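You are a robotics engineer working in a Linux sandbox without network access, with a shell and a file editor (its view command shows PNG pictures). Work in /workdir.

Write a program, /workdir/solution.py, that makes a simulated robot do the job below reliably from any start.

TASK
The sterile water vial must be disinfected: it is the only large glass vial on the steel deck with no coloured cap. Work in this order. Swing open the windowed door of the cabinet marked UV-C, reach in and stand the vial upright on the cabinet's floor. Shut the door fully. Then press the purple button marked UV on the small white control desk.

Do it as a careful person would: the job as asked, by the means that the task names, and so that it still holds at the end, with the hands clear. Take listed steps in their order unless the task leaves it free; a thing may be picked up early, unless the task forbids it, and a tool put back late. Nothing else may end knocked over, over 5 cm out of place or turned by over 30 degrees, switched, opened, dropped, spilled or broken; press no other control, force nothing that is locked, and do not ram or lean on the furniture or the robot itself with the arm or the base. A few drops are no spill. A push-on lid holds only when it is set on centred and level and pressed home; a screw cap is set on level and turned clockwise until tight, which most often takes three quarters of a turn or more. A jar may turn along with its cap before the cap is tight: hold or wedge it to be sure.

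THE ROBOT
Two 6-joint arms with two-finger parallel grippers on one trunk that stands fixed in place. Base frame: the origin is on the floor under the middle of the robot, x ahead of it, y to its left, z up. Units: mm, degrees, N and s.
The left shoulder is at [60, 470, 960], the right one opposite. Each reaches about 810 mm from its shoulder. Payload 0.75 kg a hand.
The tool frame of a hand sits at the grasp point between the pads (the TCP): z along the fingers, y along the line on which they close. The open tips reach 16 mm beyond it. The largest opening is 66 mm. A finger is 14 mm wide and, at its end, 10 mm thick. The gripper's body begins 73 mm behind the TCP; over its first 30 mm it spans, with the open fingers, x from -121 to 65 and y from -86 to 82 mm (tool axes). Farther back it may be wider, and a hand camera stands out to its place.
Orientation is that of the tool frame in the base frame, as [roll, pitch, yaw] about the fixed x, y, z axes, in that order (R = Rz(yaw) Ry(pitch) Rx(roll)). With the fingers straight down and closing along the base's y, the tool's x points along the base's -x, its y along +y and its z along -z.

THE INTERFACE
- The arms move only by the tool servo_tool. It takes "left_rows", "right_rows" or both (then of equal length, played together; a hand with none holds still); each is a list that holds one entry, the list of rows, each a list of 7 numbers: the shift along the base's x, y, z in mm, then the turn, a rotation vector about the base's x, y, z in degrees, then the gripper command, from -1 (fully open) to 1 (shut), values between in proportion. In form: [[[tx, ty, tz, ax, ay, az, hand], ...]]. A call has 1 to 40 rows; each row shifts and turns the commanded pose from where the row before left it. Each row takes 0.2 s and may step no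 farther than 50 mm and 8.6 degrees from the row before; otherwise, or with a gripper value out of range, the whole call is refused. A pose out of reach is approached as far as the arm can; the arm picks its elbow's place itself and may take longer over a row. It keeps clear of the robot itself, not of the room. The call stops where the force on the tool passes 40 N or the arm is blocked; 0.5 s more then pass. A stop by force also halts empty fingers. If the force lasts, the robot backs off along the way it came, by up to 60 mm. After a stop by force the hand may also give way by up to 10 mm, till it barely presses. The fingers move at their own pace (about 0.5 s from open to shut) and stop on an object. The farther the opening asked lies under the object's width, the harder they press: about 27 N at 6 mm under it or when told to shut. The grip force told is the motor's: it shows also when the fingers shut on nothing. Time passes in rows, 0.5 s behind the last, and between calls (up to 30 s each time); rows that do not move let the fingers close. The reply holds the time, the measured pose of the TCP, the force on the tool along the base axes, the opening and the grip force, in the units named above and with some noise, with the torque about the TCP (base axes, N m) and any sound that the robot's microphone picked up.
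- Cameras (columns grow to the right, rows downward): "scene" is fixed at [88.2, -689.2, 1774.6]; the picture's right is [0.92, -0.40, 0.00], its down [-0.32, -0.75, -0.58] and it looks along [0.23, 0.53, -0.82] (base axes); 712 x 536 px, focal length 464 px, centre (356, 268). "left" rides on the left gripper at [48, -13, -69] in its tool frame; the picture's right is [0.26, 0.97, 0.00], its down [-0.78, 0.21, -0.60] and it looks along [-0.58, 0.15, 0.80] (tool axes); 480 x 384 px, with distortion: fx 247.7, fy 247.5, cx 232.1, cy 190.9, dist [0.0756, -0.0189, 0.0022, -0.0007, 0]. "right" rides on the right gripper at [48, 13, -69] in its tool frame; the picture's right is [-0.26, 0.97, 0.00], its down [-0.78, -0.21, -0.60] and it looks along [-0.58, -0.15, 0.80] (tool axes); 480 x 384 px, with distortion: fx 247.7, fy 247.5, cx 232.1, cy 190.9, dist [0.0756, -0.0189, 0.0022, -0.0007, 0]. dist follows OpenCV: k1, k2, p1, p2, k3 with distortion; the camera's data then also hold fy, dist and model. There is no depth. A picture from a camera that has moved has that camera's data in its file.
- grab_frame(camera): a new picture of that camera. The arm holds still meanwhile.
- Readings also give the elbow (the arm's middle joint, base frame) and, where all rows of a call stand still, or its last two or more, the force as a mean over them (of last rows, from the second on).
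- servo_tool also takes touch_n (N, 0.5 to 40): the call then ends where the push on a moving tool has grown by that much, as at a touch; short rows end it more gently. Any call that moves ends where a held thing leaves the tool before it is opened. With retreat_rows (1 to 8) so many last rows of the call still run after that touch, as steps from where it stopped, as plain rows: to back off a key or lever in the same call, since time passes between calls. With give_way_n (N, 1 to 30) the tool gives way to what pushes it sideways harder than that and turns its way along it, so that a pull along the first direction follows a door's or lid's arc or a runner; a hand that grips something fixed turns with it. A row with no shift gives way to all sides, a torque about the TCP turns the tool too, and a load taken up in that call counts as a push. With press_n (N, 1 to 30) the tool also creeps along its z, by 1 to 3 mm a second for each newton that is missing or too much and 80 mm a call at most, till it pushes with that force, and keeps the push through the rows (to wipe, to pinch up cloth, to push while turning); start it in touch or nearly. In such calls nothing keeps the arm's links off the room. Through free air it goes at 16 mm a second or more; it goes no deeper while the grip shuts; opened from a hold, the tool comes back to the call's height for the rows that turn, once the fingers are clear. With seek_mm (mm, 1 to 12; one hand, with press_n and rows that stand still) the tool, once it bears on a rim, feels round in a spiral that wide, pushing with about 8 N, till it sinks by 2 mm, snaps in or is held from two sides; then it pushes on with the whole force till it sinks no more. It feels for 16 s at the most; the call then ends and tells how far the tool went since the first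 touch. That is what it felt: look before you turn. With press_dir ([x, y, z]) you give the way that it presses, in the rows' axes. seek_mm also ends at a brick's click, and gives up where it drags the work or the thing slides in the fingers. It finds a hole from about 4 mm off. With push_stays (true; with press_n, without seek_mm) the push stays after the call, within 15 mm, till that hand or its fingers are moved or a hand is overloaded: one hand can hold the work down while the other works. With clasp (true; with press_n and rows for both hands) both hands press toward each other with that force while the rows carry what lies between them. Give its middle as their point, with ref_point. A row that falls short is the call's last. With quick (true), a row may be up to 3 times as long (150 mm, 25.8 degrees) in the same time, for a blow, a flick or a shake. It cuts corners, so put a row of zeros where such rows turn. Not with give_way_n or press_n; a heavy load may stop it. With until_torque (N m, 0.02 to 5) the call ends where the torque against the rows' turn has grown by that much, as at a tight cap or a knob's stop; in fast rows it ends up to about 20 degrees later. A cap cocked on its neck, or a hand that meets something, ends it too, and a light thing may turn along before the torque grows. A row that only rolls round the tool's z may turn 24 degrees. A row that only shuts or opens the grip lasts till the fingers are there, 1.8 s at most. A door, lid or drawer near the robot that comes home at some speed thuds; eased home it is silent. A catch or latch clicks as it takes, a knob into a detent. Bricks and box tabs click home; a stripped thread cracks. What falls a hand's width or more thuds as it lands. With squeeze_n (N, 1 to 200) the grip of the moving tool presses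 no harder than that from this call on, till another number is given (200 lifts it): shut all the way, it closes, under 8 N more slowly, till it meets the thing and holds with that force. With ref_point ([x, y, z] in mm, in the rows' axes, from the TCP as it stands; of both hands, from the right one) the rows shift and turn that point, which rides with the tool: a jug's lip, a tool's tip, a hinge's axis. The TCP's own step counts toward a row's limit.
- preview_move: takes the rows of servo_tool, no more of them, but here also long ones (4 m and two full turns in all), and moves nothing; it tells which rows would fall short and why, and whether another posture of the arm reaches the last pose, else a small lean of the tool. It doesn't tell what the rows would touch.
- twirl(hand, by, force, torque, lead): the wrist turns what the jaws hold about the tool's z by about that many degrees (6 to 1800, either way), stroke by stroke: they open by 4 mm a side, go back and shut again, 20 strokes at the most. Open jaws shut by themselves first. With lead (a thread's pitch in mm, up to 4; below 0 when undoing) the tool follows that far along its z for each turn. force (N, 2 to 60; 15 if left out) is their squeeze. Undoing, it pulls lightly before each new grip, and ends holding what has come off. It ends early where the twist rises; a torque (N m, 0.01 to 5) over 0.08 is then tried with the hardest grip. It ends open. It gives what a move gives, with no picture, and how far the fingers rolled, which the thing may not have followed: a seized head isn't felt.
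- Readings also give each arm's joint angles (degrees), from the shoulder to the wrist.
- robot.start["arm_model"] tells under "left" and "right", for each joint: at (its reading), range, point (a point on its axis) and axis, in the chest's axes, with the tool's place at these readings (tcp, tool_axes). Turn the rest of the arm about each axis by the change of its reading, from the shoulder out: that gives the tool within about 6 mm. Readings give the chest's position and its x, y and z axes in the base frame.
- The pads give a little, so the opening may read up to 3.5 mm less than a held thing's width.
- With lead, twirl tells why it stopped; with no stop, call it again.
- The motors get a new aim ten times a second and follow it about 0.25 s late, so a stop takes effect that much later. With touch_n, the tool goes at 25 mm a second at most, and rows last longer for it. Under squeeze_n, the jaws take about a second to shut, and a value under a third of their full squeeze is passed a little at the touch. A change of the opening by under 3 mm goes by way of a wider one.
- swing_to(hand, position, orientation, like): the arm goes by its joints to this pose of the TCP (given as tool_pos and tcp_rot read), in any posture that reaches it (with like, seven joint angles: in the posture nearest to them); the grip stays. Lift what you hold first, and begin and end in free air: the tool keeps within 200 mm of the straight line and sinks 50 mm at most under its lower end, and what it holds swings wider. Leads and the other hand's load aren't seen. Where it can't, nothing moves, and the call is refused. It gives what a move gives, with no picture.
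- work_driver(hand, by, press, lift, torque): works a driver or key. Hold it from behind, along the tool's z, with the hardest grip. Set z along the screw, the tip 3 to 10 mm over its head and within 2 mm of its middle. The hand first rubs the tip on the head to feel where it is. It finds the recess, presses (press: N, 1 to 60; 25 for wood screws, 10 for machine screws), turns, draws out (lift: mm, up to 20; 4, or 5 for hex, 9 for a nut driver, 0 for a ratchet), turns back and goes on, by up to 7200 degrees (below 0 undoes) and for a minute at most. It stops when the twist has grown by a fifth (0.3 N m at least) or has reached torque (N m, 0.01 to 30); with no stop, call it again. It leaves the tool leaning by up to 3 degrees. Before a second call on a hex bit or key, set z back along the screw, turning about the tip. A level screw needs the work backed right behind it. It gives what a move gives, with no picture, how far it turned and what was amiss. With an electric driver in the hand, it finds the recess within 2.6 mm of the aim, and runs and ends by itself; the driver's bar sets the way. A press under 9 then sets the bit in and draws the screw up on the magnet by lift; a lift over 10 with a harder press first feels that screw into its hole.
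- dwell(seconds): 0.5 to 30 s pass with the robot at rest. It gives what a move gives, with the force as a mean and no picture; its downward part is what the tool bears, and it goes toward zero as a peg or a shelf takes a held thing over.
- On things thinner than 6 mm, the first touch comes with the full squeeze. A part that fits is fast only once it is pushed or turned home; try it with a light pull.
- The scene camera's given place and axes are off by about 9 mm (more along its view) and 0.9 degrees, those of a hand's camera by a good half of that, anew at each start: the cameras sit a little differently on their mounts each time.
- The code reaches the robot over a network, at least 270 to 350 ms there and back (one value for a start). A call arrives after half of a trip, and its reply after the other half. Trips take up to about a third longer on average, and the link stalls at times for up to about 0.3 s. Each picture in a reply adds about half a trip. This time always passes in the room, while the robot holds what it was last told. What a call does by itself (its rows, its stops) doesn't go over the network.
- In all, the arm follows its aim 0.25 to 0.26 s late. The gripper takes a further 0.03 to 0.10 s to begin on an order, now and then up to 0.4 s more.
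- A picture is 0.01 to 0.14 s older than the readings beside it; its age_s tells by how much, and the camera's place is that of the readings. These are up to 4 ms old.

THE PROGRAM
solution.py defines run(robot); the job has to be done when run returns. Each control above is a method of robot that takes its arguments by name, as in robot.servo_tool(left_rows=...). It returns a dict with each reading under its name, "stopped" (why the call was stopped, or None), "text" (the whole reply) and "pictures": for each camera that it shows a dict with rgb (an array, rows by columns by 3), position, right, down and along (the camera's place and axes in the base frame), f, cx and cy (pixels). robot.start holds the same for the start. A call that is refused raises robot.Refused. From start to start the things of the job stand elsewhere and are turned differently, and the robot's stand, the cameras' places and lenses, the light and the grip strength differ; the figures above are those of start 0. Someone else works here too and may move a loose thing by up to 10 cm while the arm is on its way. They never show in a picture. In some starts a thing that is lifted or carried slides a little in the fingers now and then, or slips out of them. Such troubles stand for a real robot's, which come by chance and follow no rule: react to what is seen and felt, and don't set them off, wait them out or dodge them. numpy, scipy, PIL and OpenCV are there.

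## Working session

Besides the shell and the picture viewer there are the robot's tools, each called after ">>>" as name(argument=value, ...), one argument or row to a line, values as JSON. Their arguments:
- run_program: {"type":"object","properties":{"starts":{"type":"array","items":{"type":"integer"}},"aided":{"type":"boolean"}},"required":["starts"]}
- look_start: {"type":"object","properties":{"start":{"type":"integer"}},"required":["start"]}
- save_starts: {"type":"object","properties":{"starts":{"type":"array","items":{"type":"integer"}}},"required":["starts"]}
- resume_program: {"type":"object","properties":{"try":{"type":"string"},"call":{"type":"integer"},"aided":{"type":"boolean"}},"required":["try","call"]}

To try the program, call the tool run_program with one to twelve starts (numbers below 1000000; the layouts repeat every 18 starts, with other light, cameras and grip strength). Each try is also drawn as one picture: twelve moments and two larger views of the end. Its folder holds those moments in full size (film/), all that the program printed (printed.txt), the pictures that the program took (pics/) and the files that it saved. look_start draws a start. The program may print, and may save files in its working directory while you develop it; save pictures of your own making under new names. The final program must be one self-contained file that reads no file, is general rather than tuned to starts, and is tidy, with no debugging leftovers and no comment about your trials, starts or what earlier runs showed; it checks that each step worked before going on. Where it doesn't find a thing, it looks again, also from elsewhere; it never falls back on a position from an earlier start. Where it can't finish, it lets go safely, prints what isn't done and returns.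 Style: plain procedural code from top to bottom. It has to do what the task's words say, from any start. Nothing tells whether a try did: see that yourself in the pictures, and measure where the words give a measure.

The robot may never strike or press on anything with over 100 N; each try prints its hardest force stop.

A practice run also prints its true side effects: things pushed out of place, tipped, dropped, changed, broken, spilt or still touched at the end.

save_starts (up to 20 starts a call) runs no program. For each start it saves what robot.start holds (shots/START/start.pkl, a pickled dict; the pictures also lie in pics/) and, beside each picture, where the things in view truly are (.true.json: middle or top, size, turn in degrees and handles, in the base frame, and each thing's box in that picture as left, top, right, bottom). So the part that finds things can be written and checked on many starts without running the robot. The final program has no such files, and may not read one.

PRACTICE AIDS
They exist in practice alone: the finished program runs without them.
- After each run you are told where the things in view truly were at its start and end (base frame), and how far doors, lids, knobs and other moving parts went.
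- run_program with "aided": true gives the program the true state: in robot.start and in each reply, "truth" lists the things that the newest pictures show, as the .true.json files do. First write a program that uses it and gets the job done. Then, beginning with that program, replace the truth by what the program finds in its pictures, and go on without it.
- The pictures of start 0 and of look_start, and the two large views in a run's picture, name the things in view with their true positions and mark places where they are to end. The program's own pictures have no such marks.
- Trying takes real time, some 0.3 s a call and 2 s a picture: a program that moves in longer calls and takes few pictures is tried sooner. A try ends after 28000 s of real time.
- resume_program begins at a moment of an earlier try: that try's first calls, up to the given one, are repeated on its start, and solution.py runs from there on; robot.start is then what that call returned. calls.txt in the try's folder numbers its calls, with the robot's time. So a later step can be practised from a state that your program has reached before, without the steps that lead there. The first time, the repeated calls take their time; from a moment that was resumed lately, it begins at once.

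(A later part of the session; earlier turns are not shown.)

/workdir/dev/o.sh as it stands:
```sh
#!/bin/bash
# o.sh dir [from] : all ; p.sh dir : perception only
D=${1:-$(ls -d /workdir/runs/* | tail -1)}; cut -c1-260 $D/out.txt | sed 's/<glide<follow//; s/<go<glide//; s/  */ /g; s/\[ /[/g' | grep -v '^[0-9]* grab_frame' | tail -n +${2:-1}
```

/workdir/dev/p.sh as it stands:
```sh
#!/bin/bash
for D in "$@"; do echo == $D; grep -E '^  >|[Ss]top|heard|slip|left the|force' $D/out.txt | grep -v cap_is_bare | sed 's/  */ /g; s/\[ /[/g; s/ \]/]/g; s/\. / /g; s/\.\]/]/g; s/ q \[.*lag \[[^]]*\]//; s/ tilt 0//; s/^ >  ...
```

```bash
cd /workdir; dev/o.sh runs/025_start130046 | grep -A7 'in_hand \[ *9.9' | cut -c1-260; echo; dev/o.sh runs/025_start130042 | grep -A22 'FAKE SLIP 7' | cut -c1-170
```

```text
 > vial_in_hand [9.9 58.3 16.8] 0.51 TRUE [-53. 225. 781.] tilt 1
101 204 stand_vial_inside<carry_in<go l [-69.1 250. 855.8] [-12.1 19.9 -0.4] F [7 -16 -12] w 47.2 32.6 q [62 46 87 74 -49 -52] lag [1 -2 12] 
102 207 stand_vial_inside<carry_in<go l [-49.1 220.5 900.4] [-12.1 19.6 -0.4] F [-10 16 3] w 20.0 33.4 q [62 46 76 84 -47 -67] lag [0 -1 10] 
103 208 stand_vial_inside<carry_in<go l [-49.4 220.8 893.4] [-12. 19.8 -0.6] F [2 -3 2] w 20.0 33.6 q [62 47 76 84 -47 -66] lag [0 0 2] 
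104 210 stand_vial_inside<set_jaws l [-49.9 220.5 892.1] [-12.3 19.9 -0.4] F [2 -1 3] w 65.9 0.0 q [62 47 76 83 -47 -66] lag [-1 0 1] 
105 212 stand_vial_inside<take_vial<find_vial l [-60.5 221.9 945.5] [-12.4 20.2 0.6] F [8 -12 -7] w 65.9 0.1 q [63 40 77 90 -47 -75] lag [-1 0 1] 
106 217 stand_vial_inside<take_vial<find_vial l [-150.1 439. 1056.1] [0.1 9.7 -0.5] F [8 -13 -3] w 65.9 0.0 q [64 0 126 80 -64 -58] lag [-1 -1 5] 
107 220 stand_vial_inside<take_vial<find_vial l [-154.1 314.6 1093.2] [-34.3 10.4 -22.1] F [-8 9 -1] w 65.9 0.1 q [61 0 117 60 -30 -35] lag [0 0 -1] 

 > FAKE SLIP 7 17
102 215 stand_vial_inside<carry_in<go l [-65.8 214.3 856.2] [-8.8 19.7 -0.4] F [-4 15 5] w 39.1 32.2 q [66 43 94 79 -53 -44] lag [2 -1 4] 
103 217 stand_vial_inside<carry_in<go l [-51.4 184.7 890.5] [-9.1 19.8 -0.2] F [-8 13 2] w 38.7 32.5 q [66 43 85 86 -51 -56] lag [-2 0 0] 
 > vial_in_hand [22.5 68.2 40.4] 0.25 TRUE [-92. 190. 814.] tilt 1
105 220 stand_vial_inside<carry_in<go l [-50.1 185.4 889.9] [-9. 20.5 0.2] F [-4 5 -5] w 38.7 32.2 q [66 43 84 87 -51 -57] lag [-1 1 1] 
106 223 stand_vial_inside<carry_in<go l [54.8 169.1 889.3] [-9. 19.9 -0.2] F [-14 18 3] w 38.9 32.0 q [56 55 61 92 -43 -72] lag [-1 1 3] 
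107 224 stand_vial_inside<carry_in<go l [55.5 168.4 886.6] [-9. 19.9 -0.2] F [-11 14 4] w 38.8 31.9 q [56 56 60 92 -43 -72] lag [0 1 -1] 
 > vial_in_hand [22.8 68.2 40.4] 0.23 TRUE [15. 175. 810.] tilt 1
109 227 stand_vial_inside<carry_in<set_down l [80.1 163.3 887.2] [-9.4 19. -0.2] F [-14 18 8] w 38.8 31.5 q [55 60 52 94 -42 -77] lag [0 2 -2] 
110 229 stand_vial_inside<carry_in<set_down l [81. 162.5 887.5] [-9.5 18.7 -0.2] F [-3 2 12] w 38.5 31.3 q [55 60 52 94 -42 -77] lag [0 3 -13] 
111 230 stand_vial_inside<carry_in<set_down l [80.6 163.1 886.8] [-9.3 19.5 0.1] F [3 -6 12] w 38.5 31.2 q [55 60 51 95 -42 -79] lag [-1 6 -15] 
112 231 stand_vial_inside<carry_in<set_down l [80.3 164.9 886.6] [-8.9 20.1 -0. ] F [11 -18 11] w 38.5 30.9 q [55 60 51 96 -42 -79] lag [-2 7 -15] 
113 233 stand_vial_inside<carry_in<set_down l [80. 165.3 886.5] [-8.9 20.2 0.1] F [4 -10 13] w 38.5 31.2 q [55 60 52 96 -42 -79] lag [-2 7 -15] 
114 234 stand_vial_inside<carry_in<set_down l [80. 165.4 886.5] [-9. 20.2 0. ] F [10 -17 11] w 38.5 31.2 q [55 60 52 96 -42 -79] lag [-2 7 -15] 
115 236 stand_vial_inside<carry_in<set_down l [79.8 165.9 886.4] [-9. 20.1 0. ] F [4 -10 10] w 38.5 31.5 q [55 60 52 96 -42 -79] lag [-2 6 -15] 
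116 237 stand_vial_inside<carry_in<set_down l [79.9 165.8 886.4] [-9. 20.1 -0. ] F [-14 16 12] w 38.5 31.7 q [55 60 52 96 -42 -79] lag [-2 5 -15] 
117 238 stand_vial_inside<carry_in<set_down l [82.1 163. 886.7] [-9.1 19.7 -0.2] F [-11 15 15] w 38.9 30.8 q [55 60 50 96 -42 -79] lag [-2 4 -15] 
118 240 stand_vial_inside<carry_in<set_down l [82.6 162.7 887. ] [-9.1 19.3 -0.2] F [-6 9 18] w 38.5 31.0 q [55 60 50 95 -42 -78] lag [-2 4 -15] 
119 241 stand_vial_inside<carry_in<set_down l [80.3 164.4 885.9] [-8.9 20.7 -0.3] F [10 -14 0] w 38.5 30.7 q [55 60 51 98 -42 -80] lag [-2 4 -15] 
120 244 stand_vial_inside<carry_in<set_down l [80.2 164.2 886.1] [-8.9 20.7 -0.3] F [-3 6 0] w 66.0 0.0 q [55 60 51 98 -42 -80] lag [-2 4 -15] 
121 246 stand_vial_inside<draw_back<go l [23.5 178.5 868. ] [-7.7 22.7 0.8] F [13 -18 -10] w 66.0 0.0 q [59 52 69 92 -45 -68] lag [-2 4 -15] 
122 248 stand_vial_inside<draw_back<set_jaws l [23.3 178.6 868.4] [-7.7 22.7 0.8] F [13 -18 -9] w 66.0 0.0 q [59 52 69 92 -45 -68] lag [0 -1 7] 
123 249 stand_vial_inside<draw_back<go l [26.7 171. 884. ] [-8.7 19.5 -0.8] F [-9 17 4] w 66.0 0.2 q [59 52 67 88 -46 -65] lag [0 -1 7] 
```

```bash
cd /workdir/dev; wc -l src/*.py; cat src/a_arm.py
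```

```text
  255 src/a_arm.py
  382 src/b_see.py
  146 src/bb_vial.py
  144 src/c_plan.py
  373 src/d_job.py
 1300 total
"""Disinfect the sterile water vial: open the UV-C cabinet, stand the vial inside, shut the door, press UV.

The right hand works the door; the left hand carries the vial and presses the button. Poses are given in the
cell's frame: its origin lies on the floor under the door's hinge, x points into the cabinet, y to the left and
z up. Where the cell stands, and how each arm's readings differ from its true pose, is measured with the hand
cameras. Units: mm, degrees, N.
"""
from types import SimpleNamespace

import cv2
import numpy as np
from scipy.optimize import least_squares
from scipy.spatial.transform import Rotation

SIDE = {"left": 1, "right": -1}
UP = np.array([0, 0, 1.0])
WIDE = 66.0
JOINT_RANGE = np.array([[-170, 170], [-100, 68.5], [14, 174], [-168, 168], [-98, 118], [-168, 168]])
JOINT_FRICTION = np.array([0.15, 0.95, 0.55, 0.23, 0.28, 0.25])
NO_LAG = np.zeros(3), np.eye(3)

job = SimpleNamespace()


class Trouble(Exception):
    """A step cannot be finished."""


# ---------------------------------------------------------------- geometry of the arms

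def euler(axes, angles):
    return Rotation.from_euler(axes, angles, degrees=True).as_matrix()


def turn(vector):
    return Rotation.from_rotvec(vector, degrees=True).as_matrix()


def turn_vector(matrix):
    return Rotation.from_matrix(matrix).as_rotvec(degrees=True)


def facing(yaw, pitch):
    """Tool orientation with the jaws level, heading along yaw and dipping by pitch (90: fingers down)."""
    return euler("ZY", [yaw, 90 + pitch])


def shoulder(hand):
    return np.array([60.0, 470.0 * SIDE[hand], 960.0])


def forward(hand, q):
    """Tool pose in the base frame for six joint angles."""
    sign = -SIDE[hand]
    upper = euler("ZY", [sign * q[0], q[1]])
    fore = upper @ euler("y", q[2])
    tool = fore @ euler("ZYZ", [sign * q[3], q[4], sign * q[5]])
    return shoulder(hand) + upper @ [59.55, 0, 300] + 300 * fore[:, 2] + 200 * tool[:, 2], tool


def inverse(hand, p, R, bend):
    """Joint angles for a tool pose in the base frame; bend is the sign of the wrist's bend."""
    sign = -SIDE[hand]
    wrist = p - 200 * R[:, 2] - shoulder(hand)
    upper = np.hypot(59.55, 300)
    span = min(np.linalg.norm(wrist), upper + 299.99)
    heading = np.degrees(np.arctan2(wrist[1], wrist[0]))
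    lean = np.degrees(np.arctan2(np.hypot(wrist[0], wrist[1]), wrist[2]))
    lift = lean - np.degrees(np.arccos((upper**2 + span**2 - 300**2) / (2 * upper * span)) + np.arctan2(59.55, 300))
    fore = lean + np.degrees(np.arccos((300**2 + span**2 - upper**2) / (600 * span)))
    m = euler("ZY", [heading, fore]).T @ R
    roll = np.degrees(np.arctan2(bend * m[1, 2], bend * m[0, 2]))
    pitch = bend * np.degrees(np.arccos(np.clip(m[2, 2], -1, 1)))
    spin = np.degrees(np.arctan2(bend * m[2, 1], -bend * m[2, 0]))
    return np.array([sign * heading, lift, fore - lift, sign * roll, pitch, sign * spin])


def true_pose(hand, q, cell, error):
    """Where the tool really is in the cell, given the joint readings and the arm's errors."""
    p, R = forward(hand, q + error[:6])
    back = euler("z", -cell[3])
    return back @ (p + R @ error[9:] - cell[:3]), back @ R @ turn(error[6:9])


def joints_for(hand, p, R, bend=None):
    """The joint readings at which the tool really has this pose in the cell."""
    arm = job.arms[hand]
    forth = euler("z", job.cell[3])
    R = forth @ R @ turn(arm.error[6:9]).T
    return inverse(hand, forth @ p + job.cell[:3] - R @ arm.error[9:], R, bend or arm.bend) - arm.error[:6]


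def within_range(q):
    return bool(np.all((q > JOINT_RANGE[:, 0]) & (q < JOINT_RANGE[:, 1])))


def read_pose(hand):
    return np.array(job.reply[hand + "_tool_pos"]), euler("xyz", job.reply[hand + "_tcp_rot"])


def read_joints(hand):
    return inverse(hand, *read_pose(hand), job.arms[hand].bend)


def pose(hand):
    return true_pose(hand, read_joints(hand), job.cell, job.arms[hand].error)


def opening(hand):
    return job.reply[hand + "_grip_width"]


def has_lost_hold(hand):
    return job.arms[hand].holding and opening(hand) < 0.6 * job.arms[hand].holding


# ---------------------------------------------------------------- moving

def row_between(start, end, width):
    return [*(end[0] - start[0]).tolist(), *turn_vector(end[1] @ start[1].T).tolist(), 1 - 2 * width / WIDE]


def command_for(hand, q, drag, lag):
    """The pose to ask for so that the joints come to q. They sag under the arm's weight, they trail in the
    direction of their last motion (drag), and what is left beyond that is the tool's lag."""
    p, R = forward(hand, q)
    reach = np.hypot(*(p - 90 * R[:, 2] - shoulder(hand))[:2]) / 300
    sag = np.array([0, 0.75 * reach, 0.46 * (reach - np.sin(np.radians(q[1] + 11))), 0, 0, 0])
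    p, R = forward(hand, q - sag + JOINT_FRICTION * drag)
    return p + lag[0], lag[1] @ R


def start_afresh(hand):
    arm = job.arms[hand]
    arm.drag, arm.lag = np.zeros(6), NO_LAG
    arm.command = command_for(hand, read_joints(hand), arm.drag, arm.lag)


def rows_along(hand, path):
    """The rows that lead the joints along a path, and the command and the drag at its end."""
    arm = job.arms[hand]
    rows, command, drag = [], arm.command, arm.drag
    for before, q in zip([read_joints(hand), *path], path):
        drag = np.clip(drag + (q - before) / 0.15, -1, 1)
        last, command = command, command_for(hand, q, drag, arm.lag)
        rows.append(row_between(last, command, arm.width))
    return rows, command, drag


def follow(hand, path, learn=True):
    """Lead the joints along a path, one row a point. The tool's lag is measured anew unless learn is off,
    as it should be in contact. Returns why the motion was stopped, or None."""
    arm = job.arms[hand]
    rows, arm.command, arm.drag = rows_along(hand, path)
    for first in range(0, len(rows), 40):
        job.reply = job.robot.servo_tool(**{hand + "_rows": [rows[first:first + 40]]})
        job.clicks += "heard: click" in job.reply["text"]
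        if job.reply["stopped"] or "out of reach" in job.reply["text"]:
            start_afresh(hand)
            return job.reply["stopped"] or "out of reach"
    if learn:
        p, R = command_for(hand, read_joints(hand), arm.drag, NO_LAG)
        arm.lag = np.clip(arm.command[0] - p, -15, 15), arm.command[1] @ R.T
    return None


def in_reach(hand, path):
    """Whether the robot expects to get along a path of joint readings without meeting itself."""
    return "fall short" not in job.robot.preview_move(**{hand + "_rows": [rows_along(hand, path)[0]]})["text"]


def between(start, end, step):
    """Poses along the straight way from one pose to another."""
    shift, twist = end[0] - start[0], turn_vector(end[1] @ start[1].T)
    count = int(np.ceil(max(np.linalg.norm(shift) / step, np.linalg.norm(twist) / min(5, step / 4), 1e-3)))
    return [(start[0] + f * shift, turn(f * twist) @ start[1]) for f in np.arange(1, count + 1) / count]


def joint_path(hand, here, stations, step):
    """Joint readings along straight lines through poses in the cell; None if the joints cannot follow them."""
    path = [joints_for(hand, *here)]
    for p, R in stations:
        there = np.array(p, float), R
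        for point in between(here, there, step):
            q = joints_for(hand, *point)
            jump = abs(q - path[-1]).max()
            if jump > 45 or not within_range(q):
                return None
            path += list(np.linspace(path[-1], q, int(jump / 10) + 2)[1:])
        here = there
    return path[1:]


def glide(hand, stations, step=22, learn=True):
    """Move on straight lines through poses in the cell. Returns why the motion was stopped, or None."""
    path = joint_path(hand, pose(hand), stations, step)
    if path is None:
        raise Trouble(f"the {hand} arm cannot reach where it has to go")
    return follow(hand, path + path[-1:], learn)


def go(hand, p, R, within=None, step=22, via=()):
    """Move to a pose through free air and, if a tolerance is given, correct until it is met."""
    stations, stops = [*via, (p, R)], 0
    for _ in range(8):
        stopped = glide(hand, stations, step)
        if stopped and (stops or len(stations) > 1 or has_lost_hold(hand)):
            raise Trouble(f"the {hand} arm was stopped on its way: {stopped}")
        if stopped:
            stops, step = 1, step / 3
        elif within is None or np.linalg.norm(pose(hand)[0] - p) < within:
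            return
        stations = stations[-1:]
    if np.linalg.norm(pose(hand)[0] - p) > 10:
        raise Trouble(f"the {hand} hand did not come to its place")


def even_steps(start, end):
    return list(np.linspace(start, end, int(np.linalg.norm(end - start) / 4) + 2)[1:])


def sweep(hand, p, R):
    """Turn the joints evenly to a pose; this also gets past the shoulder, where no straight line leads."""
    path = even_steps(read_joints(hand), joints_for(hand, p, R))
    if not within_range(path[-1]) or follow(hand, path + path[-1:]):
        raise Trouble(f"the {hand} arm did not get through to its next pose")


def flip_wrist(hand, p, R):
    """Turn the joints evenly to a pose at which the wrist is bent the other way. Rows cannot lead the wrist
    through its straight position, so the last part of the way is a swing."""
    arm = job.arms[hand]
    goal = joints_for(hand, p, R, -arm.bend)
    if follow(hand, [q for q in even_steps(read_joints(hand), goal) if q[4] * arm.bend > 30]):
        raise Trouble(f"the {hand} arm was stopped while it turned its wrist")
    p, R = command_for(hand, goal, 0, NO_LAG)
    angles = Rotation.from_matrix(R).as_euler("xyz", degrees=True)
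    job.reply = job.robot.swing_to(hand=hand, position=p.tolist(), orientation=angles.tolist(),
                                   like=np.insert(goal, 2, 0).tolist())
    arm.bend = 1 if job.reply[hand + "_joint angles"][5] > 0 else -1
    arm.command, arm.drag, arm.lag = (p, R), np.zeros(6), NO_LAG
    if job.reply["stopped"] or arm.bend * goal[4] < 0:
        start_afresh(hand)
        raise Trouble(f"the {hand} arm did not reach its posture")


def set_jaws(hand, width):
    """Open or shut the jaws where the hand is, and return the opening reached."""
    job.arms[hand].width = width
    rows = [[0, 0, 0, 0, 0, 0, 1 - 2 * width / WIDE]] * 4
    job.reply = job.robot.servo_tool(**{hand + "_rows": [rows]})
    job.arms[hand].holding = opening(hand) if opening(hand) > width + 5 else 0
    return opening(hand)
```

```bash
cd /workdir/dev; cat src/d_job.py
```

```text
# ---------------------------------------------------------------- the cell and the door

LOOKOUT = np.array([-200.0, 440, 1090]), facing(0, 80)
LEVEL_REST = np.array([-150.0, 440, 1050]), facing(0, 10)
RIGHT_REST = np.array([-220.0, 100, 1030]), facing(30, 30)
DOOR_WIDE = 80.0
DOOR_SWEEP = 335.0


def find_cell():
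    """Find the desk by its buttons, then take the measure of the cell with the left hand's camera."""
    know_camera("left")
    know_camera("right")
    view = make_view("left", job.robot.start["pictures"]["left"])
    lookouts = [(300, 300, 1120), (300, 100, 1120), (300, 500, 1120), (250, 250, 1180)]
    while (button := spot_uv_button(view)) is None:
        if not lookouts:
            raise Trouble("the control desk was not found")
        go("left", lookouts.pop(0), facing(0, 85))
        view = look("left")
    job.cell[:2] = (button - UV_BUTTON)[:2]
    calibrate(view)
    seen = 0
    for p, yaw, pitch in (((-200, 420, 1090), 0, 80), ((-200, 330, 1040), -20, 50), ((-160, 250, 1000), -15, 45)):
        go("left", p, facing(yaw, pitch))
        seen += calibrate(look("left"))
    if seen < 2:
        raise Trouble("the cabinet was not recognised")
    go("left", *LOOKOUT)


def face_door():
    """Bring the right hand before the door and take the measure of that arm."""
    go("right", in_cell((310, -400, 1100)), facing(15, 90))
    flip_wrist("right", in_cell((330, -200, 1100)), facing(45, 1))
    seen = 0
    for p, yaw, pitch in (((-200, 150, 1050), 25, 35), ((-170, 210, 980), 20, 30), ((-200, 190, 1020), 20, 40)):
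        go("right", p, facing(yaw, pitch))
        seen += calibrate(look("right"))
    if seen < 2:
        raise Trouble("the right hand's camera did not find the door")
    go("right", *RIGHT_REST)


def at_handle(angle, back=4):
    """The right hand's pose at the handle of the door when that stands at the given angle."""
    R = facing(angle + 20, 10)
    return euler("z", angle) @ HANDLE - back * R[:, 2], R


def hand_angle():
    """The angle of the door whose handle lies in the right hand."""
    p, R = pose("right")
    x, y, _ = p + 4 * R[:, 2]
    return np.degrees(np.arctan2(HANDLE[0], HANDLE[1]) - np.arctan2(x, y))


def take_handle(angle):
    for attempt in range(3):
        set_jaws("right", 44)
        go("right", *at_handle(angle, 60), within=4)
        if attempt or angle:
            angle = max(0, see_door_angle(look("right"), angle))
        go("right", *at_handle(angle, 25), within=3, step=12)
        go("right", *at_handle(angle), within=2.5, step=8)
        if 5 < set_jaws("right", 0) < 14:
            job.arms["right"].lag = NO_LAG
            return
    raise Trouble("the door's handle could not be gripped")


def leave_handle():
    angle = hand_angle()
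    set_jaws("right", 44)
    go("right", *at_handle(angle, 70), step=12)
    set_jaws("right", WIDE)


def swing_door(goal, step):
    """Lead the door along its arc; where that is stopped, go on more slowly, with a new grip if need be."""
    for _ in range(3):
        angles = np.linspace(hand_angle(), goal, int(abs(goal - hand_angle()) / 3) + 2)[1:]
        stopped = glide("right", [at_handle(angle) for angle in angles], step, learn=False)
        if has_lost_hold("right"):
            take_handle(hand_angle())
        elif not stopped or abs(hand_angle() - goal) < 1:
            return
        step /= 2
    raise Trouble("the door does not move freely")


def open_door():
    take_handle(0)
    job.door_open = True
    swing_door(5, 8)
    swing_door(DOOR_WIDE, 20)
    if hand_angle() < DOOR_WIDE - 8:
        raise Trouble("the door did not open far enough")


def shut_door():
    """Ease the door home, let go of it, and see that it stays there."""
    swing_door(5, 20)
    for overshoot in (0, 0.5, 1):
        swing_door(-overshoot, 5)
        leave_handle()
        go("right", *RIGHT_REST)
        go("left", (-170, 400, 1040), facing(-25, 60))
        view = look("left")
        calibrate(view, None)
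        angle = see_door_angle(view, 0)
        go("left", *LOOKOUT)
        if angle < 1:
            job.door_open = False
            return
        take_handle(angle)
    raise Trouble("the door does not stay shut")


# ---------------------------------------------------------------- the vial

def rest_left(bend):
    """Bring the left hand, which is clear of the vial, to rest with its fingers down (1) or level (-1)."""
    arm = job.arms["left"]
    if arm.bend > 0:
        go("left", *LOOKOUT)
    else:
        p, R = pose("left")
        if p[2] < 930:
            go("left", [min(p[0], -60), p[1], 950], R, step=15)
        sweep("left", *LEVEL_REST)
    if arm.bend != bend:
        flip_wrist("left", *(LOOKOUT if bend > 0 else LEVEL_REST))


def look_down(p, pitch, spot):
    """Look at a spot on the deck from above p, or from as near to that as the left arm reaches."""
    p = np.array(p, float)
    while joints_for("left", p, facing(0, pitch))[2] < 35 and p[1] < LOOKOUT[0][1]:
        p[1] += 10
    go("left", p, facing(np.degrees(np.arctan2(spot[1] - p[1], spot[0] - p[0] + 80)), pitch))
    return look("left")


def find_vial():
    """Look for the vial from above, then from close by. Returns where its foot stands."""
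    rest_left(1)
    others = []
    for x, y, pitch in ((-200, 440, 90), (-230, 290, 90), (-170, 600, 90), (-260, 470, 100), (-170, 720, 90),
                        (-260, 620, 100), (-200, 360, 70)):
        foot, score = vial_on_deck(look_down((x, y, 1090), pitch, (x, y)), others)
        if score > 0.33:
            view = look_down((min(foot[0] - 15, -140), max(foot[1], 240), 995), 85, foot)
            foot, score = vial_on_deck(view, others)
            if score > 0.45 and cap_is_bare(view, foot):
                return foot
            if score > 0.45:
                others.append(foot)
    raise Trouble("no vial without a coloured cap was seen standing on the deck")


def confirm_vial(foot, reach, wary):
    """Look from the side whether the vial still stands at foot. Returns its place, set right mainly across
    the line of sight, or None. Unless wary, only a clear sight of it elsewhere counts against the place."""
    seen, score = vial_near(look("left"), foot, reach)
    ahead = heading(pose("left")[1])
    if np.linalg.norm(seen - foot) < 18 and score > 0.28:
        return foot + (seen - foot) * [1, 1, 0] - 0.7 * ahead * ((seen - foot) @ ahead)
    return None if wary or score > 0.4 else foot


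def close_in(foot, margin, wary):
    """Bring the jaws round the vial, looking at it at each stage. False if it is no longer there."""
    yaw, pitch = plan_grasp(foot, margin)
    R = facing(yaw, pitch)
    sweep("left", *plan_hover(foot, yaw, pitch))
    foot = confirm_vial(foot, 60, wary)
    for short in (STAND_OFF, 35, 0):
        if foot is not None:
            go("left", holding(foot, R, short), R, within=2.5, step=12 if short > 50 else 8)
            foot = confirm_vial(foot, 30, wary)
    job.grip = np.array([GRIP_LEAD, pose("left")[0][2] - DECK_Z, pitch])
    return foot is not None


def take_vial():
    """Find the vial, grip it from the side and lift it off the deck."""
    before = np.zeros(3)
    for _ in range(5):
        foot = find_vial()
        rest_left(-1)
        go("left", (-170, 400, 1010), facing(-10, 45))
        calibrate(look("left"), None)
        go("left", (-170, 400, 1010), facing(-10, 20))
        if close_in(foot, 8, wary=np.linalg.norm(foot - before) > 8):
            if abs(set_jaws("left", 0) - 2 * VIAL_RADIUS) < 5:
                p, R = pose("left")
                return go("left", p + 15 * UP, R, step=6)
            set_jaws("left", WIDE)
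        before = foot
    raise Trouble("the vial could not be gripped")


def check_grip():
    """See whether the vial has slid in the jaws. True if the grip is still a sound one."""
    if has_lost_hold("left"):
        raise Trouble("the vial slipped out of the fingers")
    grip, score = vial_in_hand(look("left"))
    change = grip - job.grip
    if score > 0.4:
        job.grip += change * [abs(change[0]) > 6, change[1] > 2, abs(change[2]) > 7]
    lead, height, pitch = job.grip
    return -10 < lead < 17 and height < 71 and 10 < pitch < 40


def set_down(p, yaw, floor):
    """Lower the vial onto the floor below p until that bears it, and open the jaws."""
    _, height, pitch = job.grip
    p, R = np.r_[p[:2], floor + height], facing(yaw, pitch)
    go("left", p + 9 * UP, R, within=3, step=8)
    for sink in range(-4, 29, 4):
        stopped = follow("left", [joints_for("left", p - sink * UP, R)] * 3, learn=False)
        above = pose("left")[0][2] - p[2]
        if stopped or above + sink > (7 if above < 4 else 18):
            break
    follow("left", [joints_for("left", p + (above - 3) * UP, R)] * 3, learn=False)
    set_jaws("left", WIDE)


def move_vial_aside():
    """Take the vial out of the door's way."""
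    take_vial()
    p, R = pose("left")
    aside = np.array([min(p[0], -90), 450, p[2]])
    go("left", aside, R, step=15, via=[(aside * [1, 0, 1] + p * [0, 1, 0], R)])
    check_grip()
    set_down(aside, yaw_of(R), DECK_Z)


def carry_in():
    """Carry the vial over the sill and set it down in the cabinet. If it has slid too far in the jaws
    before that, it is set back on the deck."""
    if check_grip():
        p, R = pose("left")
        via, before = way_to_door(np.r_[p[:2], DECK_Z + 15 + job.grip[1]], R, job.grip[2])
        go("left", *before, step=18, via=[via])
        goal, R = plan_reach(*job.grip[1:])
        go("left", doorway(goal, R) + 24 * UP, R, within=3, step=12)
        if check_grip():
            goal, R = plan_reach(*job.grip[1:])
            go("left", doorway(goal, R) + 24 * UP, R, within=3, step=8)
            go("left", goal + 18 * UP - 25 * heading(R), R, within=3, step=10)
            check_grip()
            return set_down(goal, yaw_of(R), FLOOR_Z)
        go("left", doorway(goal, R) + [-50, 30, 15], R, step=12)
    p, R = pose("left")
    set_down(p, yaw_of(R), DECK_Z)


def draw_back(lead):
    """Draw the hand back from the vial, which should stand in the cabinet this far ahead of it, and look.
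    Returns where the vial stands, or None."""
    p, R = pose("left")
    R = facing(yaw_of(R), 20)
    go("left", p - 55 * heading(R) + 3 * UP, R, step=8)
    set_jaws("left", WIDE)
    best, best_score = None, 0.33
    for back, reach in ((55, 15), (75, 15), (95, 48)):
        go("left", np.r_[(p - back * heading(R))[:2], FLOOR_Z + min(back, 75) + 10], R, step=8)
        foot, score = vial_near(look("left"), np.r_[(p + lead * heading(R))[:2], FLOOR_Z], reach)
        if score > best_score:
            best, best_score = foot, score
        if best_score > 0.42:
            break
    return best


def push_deeper(foot):
    """Slide the standing vial away from the sill with the fingertips, low down so that it does not tip."""
    goal, R = plan_reach(29, 20)
    goal = goal + R[:, 1] * ((foot - goal) @ R[:, 1])
    while joints_for("left", goal, R)[1] > 68:
        goal = goal - heading(R)
    set_jaws("left", 22)
    go("left", foot + 29 * UP - 55 * heading(R), R, within=3, step=8)
    go("left", goal, R, step=5)


def stand_vial_inside():
    for _ in range(4):
        try:
            take_vial()
            carry_in()
        except Trouble:
            if not has_lost_hold("left"):
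                raise
            set_jaws("left", WIDE)
        if pose("left")[0][0] < -20:
            continue
        foot = draw_back(job.grip[0])
        if foot is not None and foot[0] < 70:
            push_deeper(foot)
            foot = draw_back(35)
        p, R = pose("left")
        go("left", (-130, 330, 980), facing(-5, 20), via=[(doorway(p, R) + 20 * UP, R)])
        if foot is not None and foot[0] > 45:
            return rest_left(1)
    raise Trouble("the vial kept slipping in the fingers")


# ---------------------------------------------------------------- the button

def press_uv():
    """Press the purple button with the shut fingertips until it clicks, and see that the lamps come on."""
    dark = window_glow(look("right"))
    R = facing(0, 65)
    touch = UV_BUTTON + 2 * UP - R @ [9, 0, 16]
    for _ in range(3):
        go("left", touch + [-70, 0, 110], R)
        calibrate(look("left"))
        set_jaws("left", 0)
        go("left", touch + 35 * UP, R, within=3)
        go("left", touch + 10 * UP, R, within=2.5, step=6)
        clicks = job.clicks
        for depth in (10, 16, 22):
            if glide("left", [(touch - depth * UP, R)], 3, learn=False) or job.clicks > clicks:
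                break
        go("left", touch + 35 * UP, R, step=10)
        set_jaws("left", WIDE)
        go("left", *LOOKOUT)
        if window_glow(look("right")) > 1.4 * dark:
            return
    raise Trouble("the lamps did not come on")


# ---------------------------------------------------------------- the job

def let_go():
    """Set down the vial if it is held, open both hands and draw them back."""
    for hand in SIDE:
        try:
            p, R = pose(hand)
            if hand == "right" and job.arms[hand].holding:
                leave_handle()
            elif job.arms[hand].holding and not has_lost_hold(hand):
                set_down(p, yaw_of(R), FLOOR_Z if p[0] > 15 else DECK_Z)
            set_jaws(hand, WIDE)
            if hand == "left" and p[2] < 930:
                go(hand, p - 60 * heading(R) + 25 * UP, R, step=10)
        except (Trouble, job.robot.Refused) as trouble:
            print(f"The {hand} hand could not be drawn back: {trouble}")


def clear_doorway():
    for _ in range(3):
        if np.hypot(*find_vial()[:2]) > DOOR_SWEEP:
            return rest_left(1)
        move_vial_aside()
    raise Trouble("the vial stands in the door's way")


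def run(robot):
    begin(robot)
    steps = [("find the cabinet", find_cell), ("find its door", face_door), ("find the vial", clear_doorway),
             ("open the door", open_door), ("stand the vial inside", stand_vial_inside),
             ("shut the door", shut_door), ("press the UV button", press_uv)]
    for done, (_, step) in enumerate(steps):
        try:
            step()
        except (Trouble, robot.Refused) as trouble:
            print(f"Stopped: {trouble}. Not done: {', '.join(name for name, _ in steps[done:])}.")
            return let_go()
    print("The vial stands in the cabinet, the door is shut and the UV lamps are on.")
```

```bash
cd /workdir/dev; cat src/b_see.py
```

```text
# ---------------------------------------------------------------- fitting outlines to pictures
# An outline is a set of points with tangents. Each point names a blend of red, green and blue
# that is higher to its right, as the camera sees it, than to its left.

LIGHT = np.array([1, 1, 1]) / 3
VIOLET = np.array([0, -1, 1.0])
AMBER = np.array([1, 0, -1.0])
GREEN = np.array([-1, 1, 0.0])
BLUE = np.array([-1, 0, 1.0])


def grid(*axes):
    return np.stack(np.meshgrid(*axes, indexing="ij"), -1).reshape(-1, len(axes)).astype(float)


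def unit(v):
    return v / (np.linalg.norm(v, axis=-1, keepdims=True) + 1e-9)


def line(a, b, count, margin=0.05):
    a, b = np.array(a, float), np.array(b, float)
    return a + np.linspace(margin, 1 - margin, count)[:, None] * (b - a), np.tile(unit(b - a), (count, 1))


def ring(centre, radius, count):
    """A level circle, clockwise from above."""
    a = np.linspace(0, 2 * np.pi, count, endpoint=False)
    return centre + radius * np.c_[np.cos(a), -np.sin(a), 0 * a], np.c_[-np.sin(a), -np.cos(a), 0 * a]


def pixels(picture, c):
    """Pixels of points given in the camera's axes."""
    x, y = c[..., 0] / np.maximum(c[..., 2], 1e-3), c[..., 1] / np.maximum(c[..., 2], 1e-3)
    k1, k2, p1, p2, k3 = picture["dist"]
    r2 = np.minimum(x * x + y * y, 2.5)
    g = 1 + r2 * (k1 + r2 * (k2 + r2 * k3))
    x, y = x * g + 2 * p1 * x * y + p2 * (r2 + 2 * x * x), y * g + p1 * (r2 + 2 * y * y) + 2 * p2 * x * y
    return np.stack([picture["f"] * x + picture["cx"], picture["fy"] * y + picture["cy"]], -1)


def rays_through(picture, uv):
    """Directions, in the camera's axes, of the given pixels."""
    lens = np.array([[picture["f"], 0, picture["cx"]], [0, picture["fy"], picture["cy"]], [0, 0, 1]])
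    flat = cv2.undistortPoints(uv[:, None], lens, np.array(picture["dist"]))[:, 0]
    return np.c_[flat, np.ones(len(flat))]


def project(picture, eye, axes, points, tangents):
    """Pixels and normals of an outline, for one camera pose or many."""
    c = (points - eye[..., None, :]) @ axes
    uv = pixels(picture, c)
    d = unit(pixels(picture, c + 0.5 * tangents @ axes) - uv)
    return uv, np.stack([-d[..., 1], d[..., 0]], -1)


def in_picture(picture, uv, margin=3):
    height, width = picture["rgb"].shape[:2]
    return np.all((uv > margin) & (uv < np.array([width, height]) - 1 - margin), -1)


def sample(image, uv):
    flat = uv.astype(np.float32).reshape(-1, uv.shape[-2], 2)
    values = cv2.remap(image, flat[..., 0], flat[..., 1], cv2.INTER_LINEAR, borderMode=cv2.BORDER_REPLICATE)
    return values.reshape(*uv.shape[:-1], *image.shape[2:])


def outline_scores(picture, outline, blends, guesses, use, blur):
    """How well the picture's edges bear out the outline, for each of many guesses of its parameters."""
    image = cv2.GaussianBlur(picture["rgb"].astype(np.float32), (0, 0), blur)
    level = image.mean(2, keepdims=True) + 15
    gx, gy = (cv2.Sobel(image, -1, *order, scale=blur / 3) / level for order in ((1, 0), (0, 1)))
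    scores = []
    for part in np.array_split(guesses, 1 + len(guesses) // 500):
        uv, normal = (a[:, use] for a in outline(part))
        edge = ((sample(gx, uv) * normal[..., :1] + sample(gy, uv) * normal[..., 1:]) * blends[use]).sum(2)
        scores.append(np.clip(edge * in_picture(picture, uv, 0), -0.05, 0.25).mean(1))
    return np.concatenate(scores)


def best_apart(guesses, scores, gap, count):
    """The best guesses that differ from each other by more than gap."""
    best = []
    for guess in guesses[np.argsort(-scores)[:500]]:
        if len(best) < count and all(np.any(abs(guess - other) > gap) for other in best):
            best.append(guess)
    return np.array(best)


def nearest_edges(image, uv, normal, blends, reach):
    """Offset along its normal and strength of the best edge near each outline point."""
    offsets = np.arange(-reach - 1, reach + 1.01, 0.5)
    across = uv[:, None] + offsets[:, None] * normal[:, None]
    along = np.stack([normal[:, 1], -normal[:, 0]], -1)[:, None]
    profile = sum(sample(image, across + k * along) for k in (-1.5, 0, 1.5)) / 3
    value = (profile * blends[:, None]).sum(2)
    rise, offsets = value[:, 4:] - value[:, :-4], offsets[2:-2]
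    peak = np.zeros(rise.shape, bool)
    peak[:, 1:-1] = (rise[:, 1:-1] >= rise[:, 2:]) & (rise[:, 1:-1] > rise[:, :-2])
    strength = peak * np.minimum(rise / (profile.mean(2)[:, 2:-2] + 15), 0.5) * np.exp(-0.5 * (offsets / reach) ** 2)
    i, k = np.arange(len(uv)), np.clip(strength.argmax(1), 1, len(offsets) - 2)
    a, b, c = rise[i, k - 1], rise[i, k], rise[i, k + 1]
    return offsets[k] + 0.25 * np.clip((a - c) / np.minimum(a - 2 * b + c, -1e-6), -1, 1), strength[i, k]


def fit_outline(picture, outline, blends, spread, x, reaches, visible):
    """Draw an outline onto the picture's edges. Its parameters x are expected within spread of zero."""
    image = cv2.GaussianBlur(picture["rgb"].astype(np.float32), (0, 0), 0.8)
    spread = np.array(spread, float)
    for reach in reaches:
        uv, normal = outline(x)
        shown = in_picture(picture, uv) & visible(x)
        offset, strength = nearest_edges(image, uv, normal, blends, reach)
        edges, found = uv + offset[:, None] * normal, shown & (strength > 0.04)
        for scale in (reach / 2, reach / 4, reach / 4):
            nudged = np.vstack([x, x + 0.01 * np.diag(spread)])
            misses = ((outline(nudged)[0] - edges) * normal).sum(2)[:, found]
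            miss, slope = misses[0], (misses[1:] - misses[0]) / 0.01
            weight = 1 / (1 + (miss / scale) ** 2) / 1.5**2
            firmness = (slope * weight) @ slope.T + np.eye(len(x))
            x = x - spread * np.linalg.solve(firmness, slope @ (weight * miss) + x / spread)
    uv = outline(x)[0]
    hit = found & (abs(((uv - edges) * normal).sum(1)) < 1)
    return SimpleNamespace(x=x, uv=uv, shown=shown, hit=hit, cov=np.linalg.inv(firmness) * np.outer(spread, spread))


# ---------------------------------------------------------------- the hand cameras

def camera_as_read(picture):
    u, _, v = np.linalg.svd(np.array([picture["right"], picture["down"], picture["along"]], float).T)
    return np.array(picture["position"], float), u @ v


def finger_outline():
    """The edges of both fingertips, fully open, in the tool's axes."""
    parts = []
    near, far = np.array([10.47, 32.1, 16]), np.array([0.36, 32.1, 16])
    for side in (1, -1):
        for a, b, count, margin in ((near + [6.3, 12.4, -30], near, 14, 0.05), (near, far, 7, 0.2),
                                    (far, far + [-12.5, 2.9, -40], 14, 0.05)):
            points, tangents = line(a * [1, side, 1], b * [1, side, 1], count, margin)
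            parts.append((points, side * tangents))
    return (np.vstack(column) for column in zip(*parts))


def measure_mount(hand, picture):
    """Find how the camera sits on the hand from the open fingers, and keep the best such measurement."""
    arm = job.arms[hand]
    points, tangents = finger_outline()
    blends, everything = np.tile(LIGHT, (len(points), 1)), np.ones(len(points), bool)
    eye, axes = arm.told_mount

    def outline(x):
        return project(picture, eye + x[..., 3:] @ axes.T, turn(x[..., :3]) @ axes, points, tangents)

    across = np.arange(-18, 19, 1.5)
    guesses = grid([0], [0], [0], across, across, np.arange(-36, 37, 3))
    for guess in best_apart(guesses, outline_scores(picture, outline, blends, guesses, everything, 3), 3.5, 6):
        fit = fit_outline(picture, outline, blends, [0.35] * 3 + [5, 5, 12], guess, (8, 6, 4, 3, 2), lambda x: everything)
        if fit.hit.mean() > arm.mount_quality:
            arm.mount, arm.mount_quality = (eye + axes @ fit.x[3:], turn(fit.x[:3]) @ axes), fit.hit.mean()


def know_camera(hand):
    """Hold the open fingers before one background after another until they show how the camera sits.
    The dark fingers stand out best where each pixel is taken at its brightest."""
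    arm, picture = job.arms[hand], job.robot.start["pictures"][hand]
    measure_mount(hand, picture)
    for x, y, pitch in ((300, 400, 105), (300, 280, 110), (280, 460, 95)):
        if arm.mount_quality > 0.9:
            return
        go(hand, (x, y * SIDE[hand], 1100), facing(0, pitch))
        picture = dict(picture, rgb=np.maximum(picture["rgb"], look(hand).picture["rgb"]))
        measure_mount(hand, picture)
    if arm.mount_quality < 0.75:
        raise Trouble(f"the {hand} camera does not show the fingers clearly")


def make_view(hand, picture):
    """A picture with the joint readings and the jaws' opening that belong to it."""
    arm = job.arms[hand]
    eye, axes = camera_as_read(picture)
    R = axes @ arm.told_mount[1].T
    q = inverse(hand, eye - R @ arm.told_mount[0], R, arm.bend)
    return SimpleNamespace(hand=hand, picture=picture, q=q, width=opening(hand))


def look(hand):
    return make_view(hand, job.robot.grab_frame(camera=hand)["pictures"][hand])


def tool_of(view):
    return true_pose(view.hand, view.q, job.cell, job.arms[view.hand].error)


def camera_on(hand, p, R):
    eye, axes = job.arms[hand].mount
    return p + R @ eye, R @ axes


def behind_fingers(view, p, R, points):
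    """Which points of the cell the fingers hide when the tool has the given pose."""
    eye = job.arms[view.hand].mount[0]
    ways, steps = (points - p) @ R - eye, np.arange(20, 130, 3.0)
    x, y, z = np.moveaxis(eye + unit(ways)[..., None, :] * steps[:, None], -1, 0)
    back, out = 16 - z, abs(y) - view.width / 2
    bulge = np.clip(back - 35, 0, 15)
    inside = (back > -2.5) & (out > -2.5) & (out < 4.5 + 0.4 * back + bulge)
    inside &= (x > -3.5 - 0.24 * back) & (x < 11.5 + 0.24 * back + bulge / 2)
    return (inside & (steps < np.linalg.norm(ways, axis=-1, keepdims=True))).any(-1)


# ---------------------------------------------------------------- finding the cell

DECK_Z = 780.0
HANDLE = np.array([-32.1, 265.4, 940.0])
UV_BUTTON = np.array([17.0, 421.5, 824.9])
BUTTON_PITCH = np.array([0, 40.8, 0])


def cell_outline(eye, door_angle):
    """Names, points, tangents and colour blends of the sign, the desk with its buttons, and the door."""
    parts = []

    def add(name, blend, points, tangents):
        parts.append(([name] * len(points), points, tangents, np.tile(blend, (len(points), 1))))

    def add_edges(name, blend, corners):
        for a, b in zip(corners, corners[1:]):
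            add(name, blend, *line(a, b, int(np.linalg.norm(np.subtract(a, b)) / 15) + 2))

    def on_front(x, corners):
        return [(x, y, z) for y, z in corners]

    left, right, top, band, bottom = 245.9, 46.9, 1197.1, 1167.1, 1122.2
    if eye[0] < -40:
        add_edges("sign", VIOLET, on_front(15.3, [(left, top), (right, top), (right, band), (left, band), (left, top)]))
        add_edges("sign", LIGHT, on_front(15.3, [(right, band), (right, bottom), (left, bottom), (left, band)]))

    left, right, near, stripe, far, z = 568.9, 355.7, -19, 126, 139.8, 817.9
    add_edges("desk", GREEN, [(far, left, z), (far, right, z)])
    add_edges("desk", GREEN, [(stripe, right, z), (stripe, left, z)])
    add_edges("desk", LIGHT, [(stripe, right, z), (near, right, z)])
    add_edges("desk", LIGHT, [(near, left, z), (stripe, left, z)])
    for k, blend in enumerate((VIOLET, BLUE, GREEN, GREEN)):
        centre = UV_BUTTON + k * BUTTON_PITCH
        points, tangents = ring(centre, 9.8, 10)
        points[:, 2] += np.clip(0.3 * (centre - points) @ unit((eye - centre) * [1, 1, 0]), -1.5, 1.5)
        add("buttons", blend, points, tangents)

    if door_angle is not None:
        swung = euler("z", door_angle)
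        left, right, top, bottom = 239.8, 42.4, 1025.3, 837.9
        window = on_front(4.1, [(left, top), (right, top), (right, bottom), (left, bottom), (left, top)])
        add_edges("door", AMBER, list(window @ swung.T))
        bar = swung @ HANDLE * [1, 1, 0]
        flank = 5 * unit(np.cross(bar - eye, UP))
        add("door", LIGHT, *line(bar + flank + 985 * UP, bar + flank + 875 * UP, 12))
        add("door", LIGHT, *line(bar - flank + 875 * UP, bar - flank + 985 * UP, 12))
    return (np.concatenate(column) for column in zip(*parts))


def sight_cell(view, door_angle):
    """Measure the tool's pose in the cell from one picture; None if the cell is not recognised."""
    picture = view.picture
    p, R = tool_of(view)
    eye, axes = camera_on(view.hand, p, R)
    _, points, tangents, blends = cell_outline(eye, door_angle)

    def outline(x):
        return project(picture, *camera_on(view.hand, p + x[..., 3:], turn(x[..., :3]) @ R), points, tangents)

    def visible(x):
        return ~behind_fingers(view, p + x[3:], turn(x[:3]) @ R, points)

    def fit_from(x, reaches):
        return fit_outline(picture, outline, blends, [4] * 3 + [15] * 3, x, reaches, visible)

    def share(fit):
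        return fit.hit.sum() / max(fit.shown.sum(), 50)

    nothing = np.zeros(6)
    fits = [fit_from(nothing, reaches) for reaches in ((5, 3, 2), (14, 10, 7, 5, 3, 2))]
    use = visible(nothing) & in_picture(picture, outline(nothing)[0], -10)
    if max(map(share, fits)) < 0.8 and use.sum() > 20:
        guesses = grid(np.arange(-12, 13), np.arange(-12, 13), np.arange(-6, 7, 3), [0], [0], [0])
        guesses[:, :3] = guesses[:, :3] @ axes.T
        for guess in best_apart(guesses, outline_scores(picture, outline, blends, guesses, use, 4), 2, 8):
            fits.append(fit_from(guess, (28, 20, 14, 10, 7, 5, 3, 2)))
    fit = max(fits, key=lambda f: f.hit.sum())
    if share(fit) < 0.6:
        return None
    doubt = 0.3 * fit.cov + np.diag([0.08] * 3 + [0.5] * 3) ** 2
    eye, axes = camera_on(view.hand, p + fit.x[3:], turn(fit.x[:3]) @ R)
    return SimpleNamespace(view=view, eye=eye, axes=axes, weight=np.linalg.cholesky(np.linalg.inv(doubt)).T)


def calibrate(view, door_angle=0):
    """Add a picture of the cell to the estimate of where it stands and of the arms' errors."""
    sighting = sight_cell(view, door_angle)
    if sighting is None:
        return False
    job.sightings.append(sighting)
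    spread = np.r_[100, 100, 10, 2, 2 * ([2.5, 1, 1, 6, 1.5, 3] + [0.5] * 3 + [2.5] * 3)]
    expected = np.r_[job.cell[:2], np.zeros(26)]

    def misses(x):
        errors = {"left": x[4:16], "right": x[16:]}
        parts = [(x - expected) / spread]
        for s in job.sightings:
            hand = s.view.hand
            p, R = true_pose(hand, s.view.q, x[:4], errors[hand])
            seen = s.axes @ job.arms[hand].mount[1].T
            parts.append(s.weight @ np.r_[turn_vector(seen @ R.T), s.eye - seen @ job.arms[hand].mount[0] - p])
        return np.concatenate(parts)

    x = least_squares(misses, np.r_[job.cell, job.arms["left"].error, job.arms["right"].error], x_scale=spread,
                      loss="soft_l1", f_scale=3, ftol=1e-4).x
    job.cell, job.arms["left"].error, job.arms["right"].error = x[:4], x[4:16], x[16:]
    return True


def see_door_angle(view, expected):
    """How far the door stands open, from a picture of its outer side."""
    p, R = tool_of(view)
    eye, axes = camera_on(view.hand, p, R)
    names, points, tangents, blends = cell_outline(eye, expected)

    def outline(changes):
        back = euler("z", -changes)
        return project(view.picture, back @ eye, back @ axes, points, tangents)

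    changes = grid(np.arange(max(-15, -1 - expected), 15, 0.2))
    use = (names == "door") & ~behind_fingers(view, p, R, points)
    return expected + changes[outline_scores(view.picture, outline, blends, changes, use, 1).argmax(), 0]


def window_glow(view):
    """How bright the top of the shut door's window is, against the door's frame."""
    eye, axes = camera_on(view.hand, *tool_of(view))
    window, frame = grid([4], range(120, 171, 5), range(985, 1011, 5)), grid([0], range(10, 36, 5), range(860, 941, 10))
    image = view.picture["rgb"][..., 0].astype(np.float32)
    window, frame = (np.median(sample(image, pixels(view.picture, (part - eye) @ axes))) for part in (window, frame))
    return (window + 5) / (frame + 5)


def colour_spots(view, low, high):
    """Places, at the buttons' height, of the spots with a hue in the given range on a white ground."""
    picture = view.picture
    rgb = cv2.GaussianBlur(picture["rgb"].astype(np.float32), (0, 0), 1)
    ground = cv2.morphologyEx(rgb, cv2.MORPH_CLOSE, np.ones((35, 35), np.uint8))
    hue, saturation, _ = cv2.split(cv2.cvtColor(rgb / (ground + 1), cv2.COLOR_RGB2HSV))
    mask = (hue > low) & (hue < high) & (saturation > 0.25) & (ground.min(2) > 60)
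    _, _, stats, centres = cv2.connectedComponentsWithStats(mask.astype(np.uint8))
    centres = centres[1:][stats[1:, cv2.CC_STAT_AREA] > 15]
    if len(centres) == 0:
        return []
    eye, axes = camera_on(view.hand, *tool_of(view))
    rays = rays_through(picture, centres) @ axes.T
    return [eye + ray * (UV_BUTTON[2] - eye[2]) / ray[2] for ray in rays if ray[2] < -0.2]


def spot_uv_button(view):
    """The purple button, known by the blue one and the green one next in its row; None if not seen."""
    purple, blue, green = (colour_spots(view, *hues) for hues in ((240, 310), (190, 235), (95, 170)))
    rows = [(np.linalg.norm(b - u - BUTTON_PITCH) + np.linalg.norm(g - b - BUTTON_PITCH), u)
            for u in purple for b in blue for g in green]
    miss, place = min(rows, key=lambda row: row[0], default=(np.inf, None))
    return place if miss < 35 else None


def begin(robot):
    job.robot, job.reply = robot, robot.start
    job.cell, job.sightings, job.arms, job.door_open, job.clicks = np.zeros(4), [], {}, False, 0
    for hand in SIDE:
        p, R = read_pose(hand)
        eye, axes = camera_as_read(robot.start["pictures"][hand])
        mount = R.T @ (eye - p), R.T @ axes
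        bend = 1 if robot.start[hand + "_joint angles"][5] > 0 else -1
        job.arms[hand] = SimpleNamespace(bend=bend, width=WIDE, holding=0, error=np.zeros(12),
                                         told_mount=mount, mount=mount, mount_quality=0.6)
        start_afresh(hand)
```

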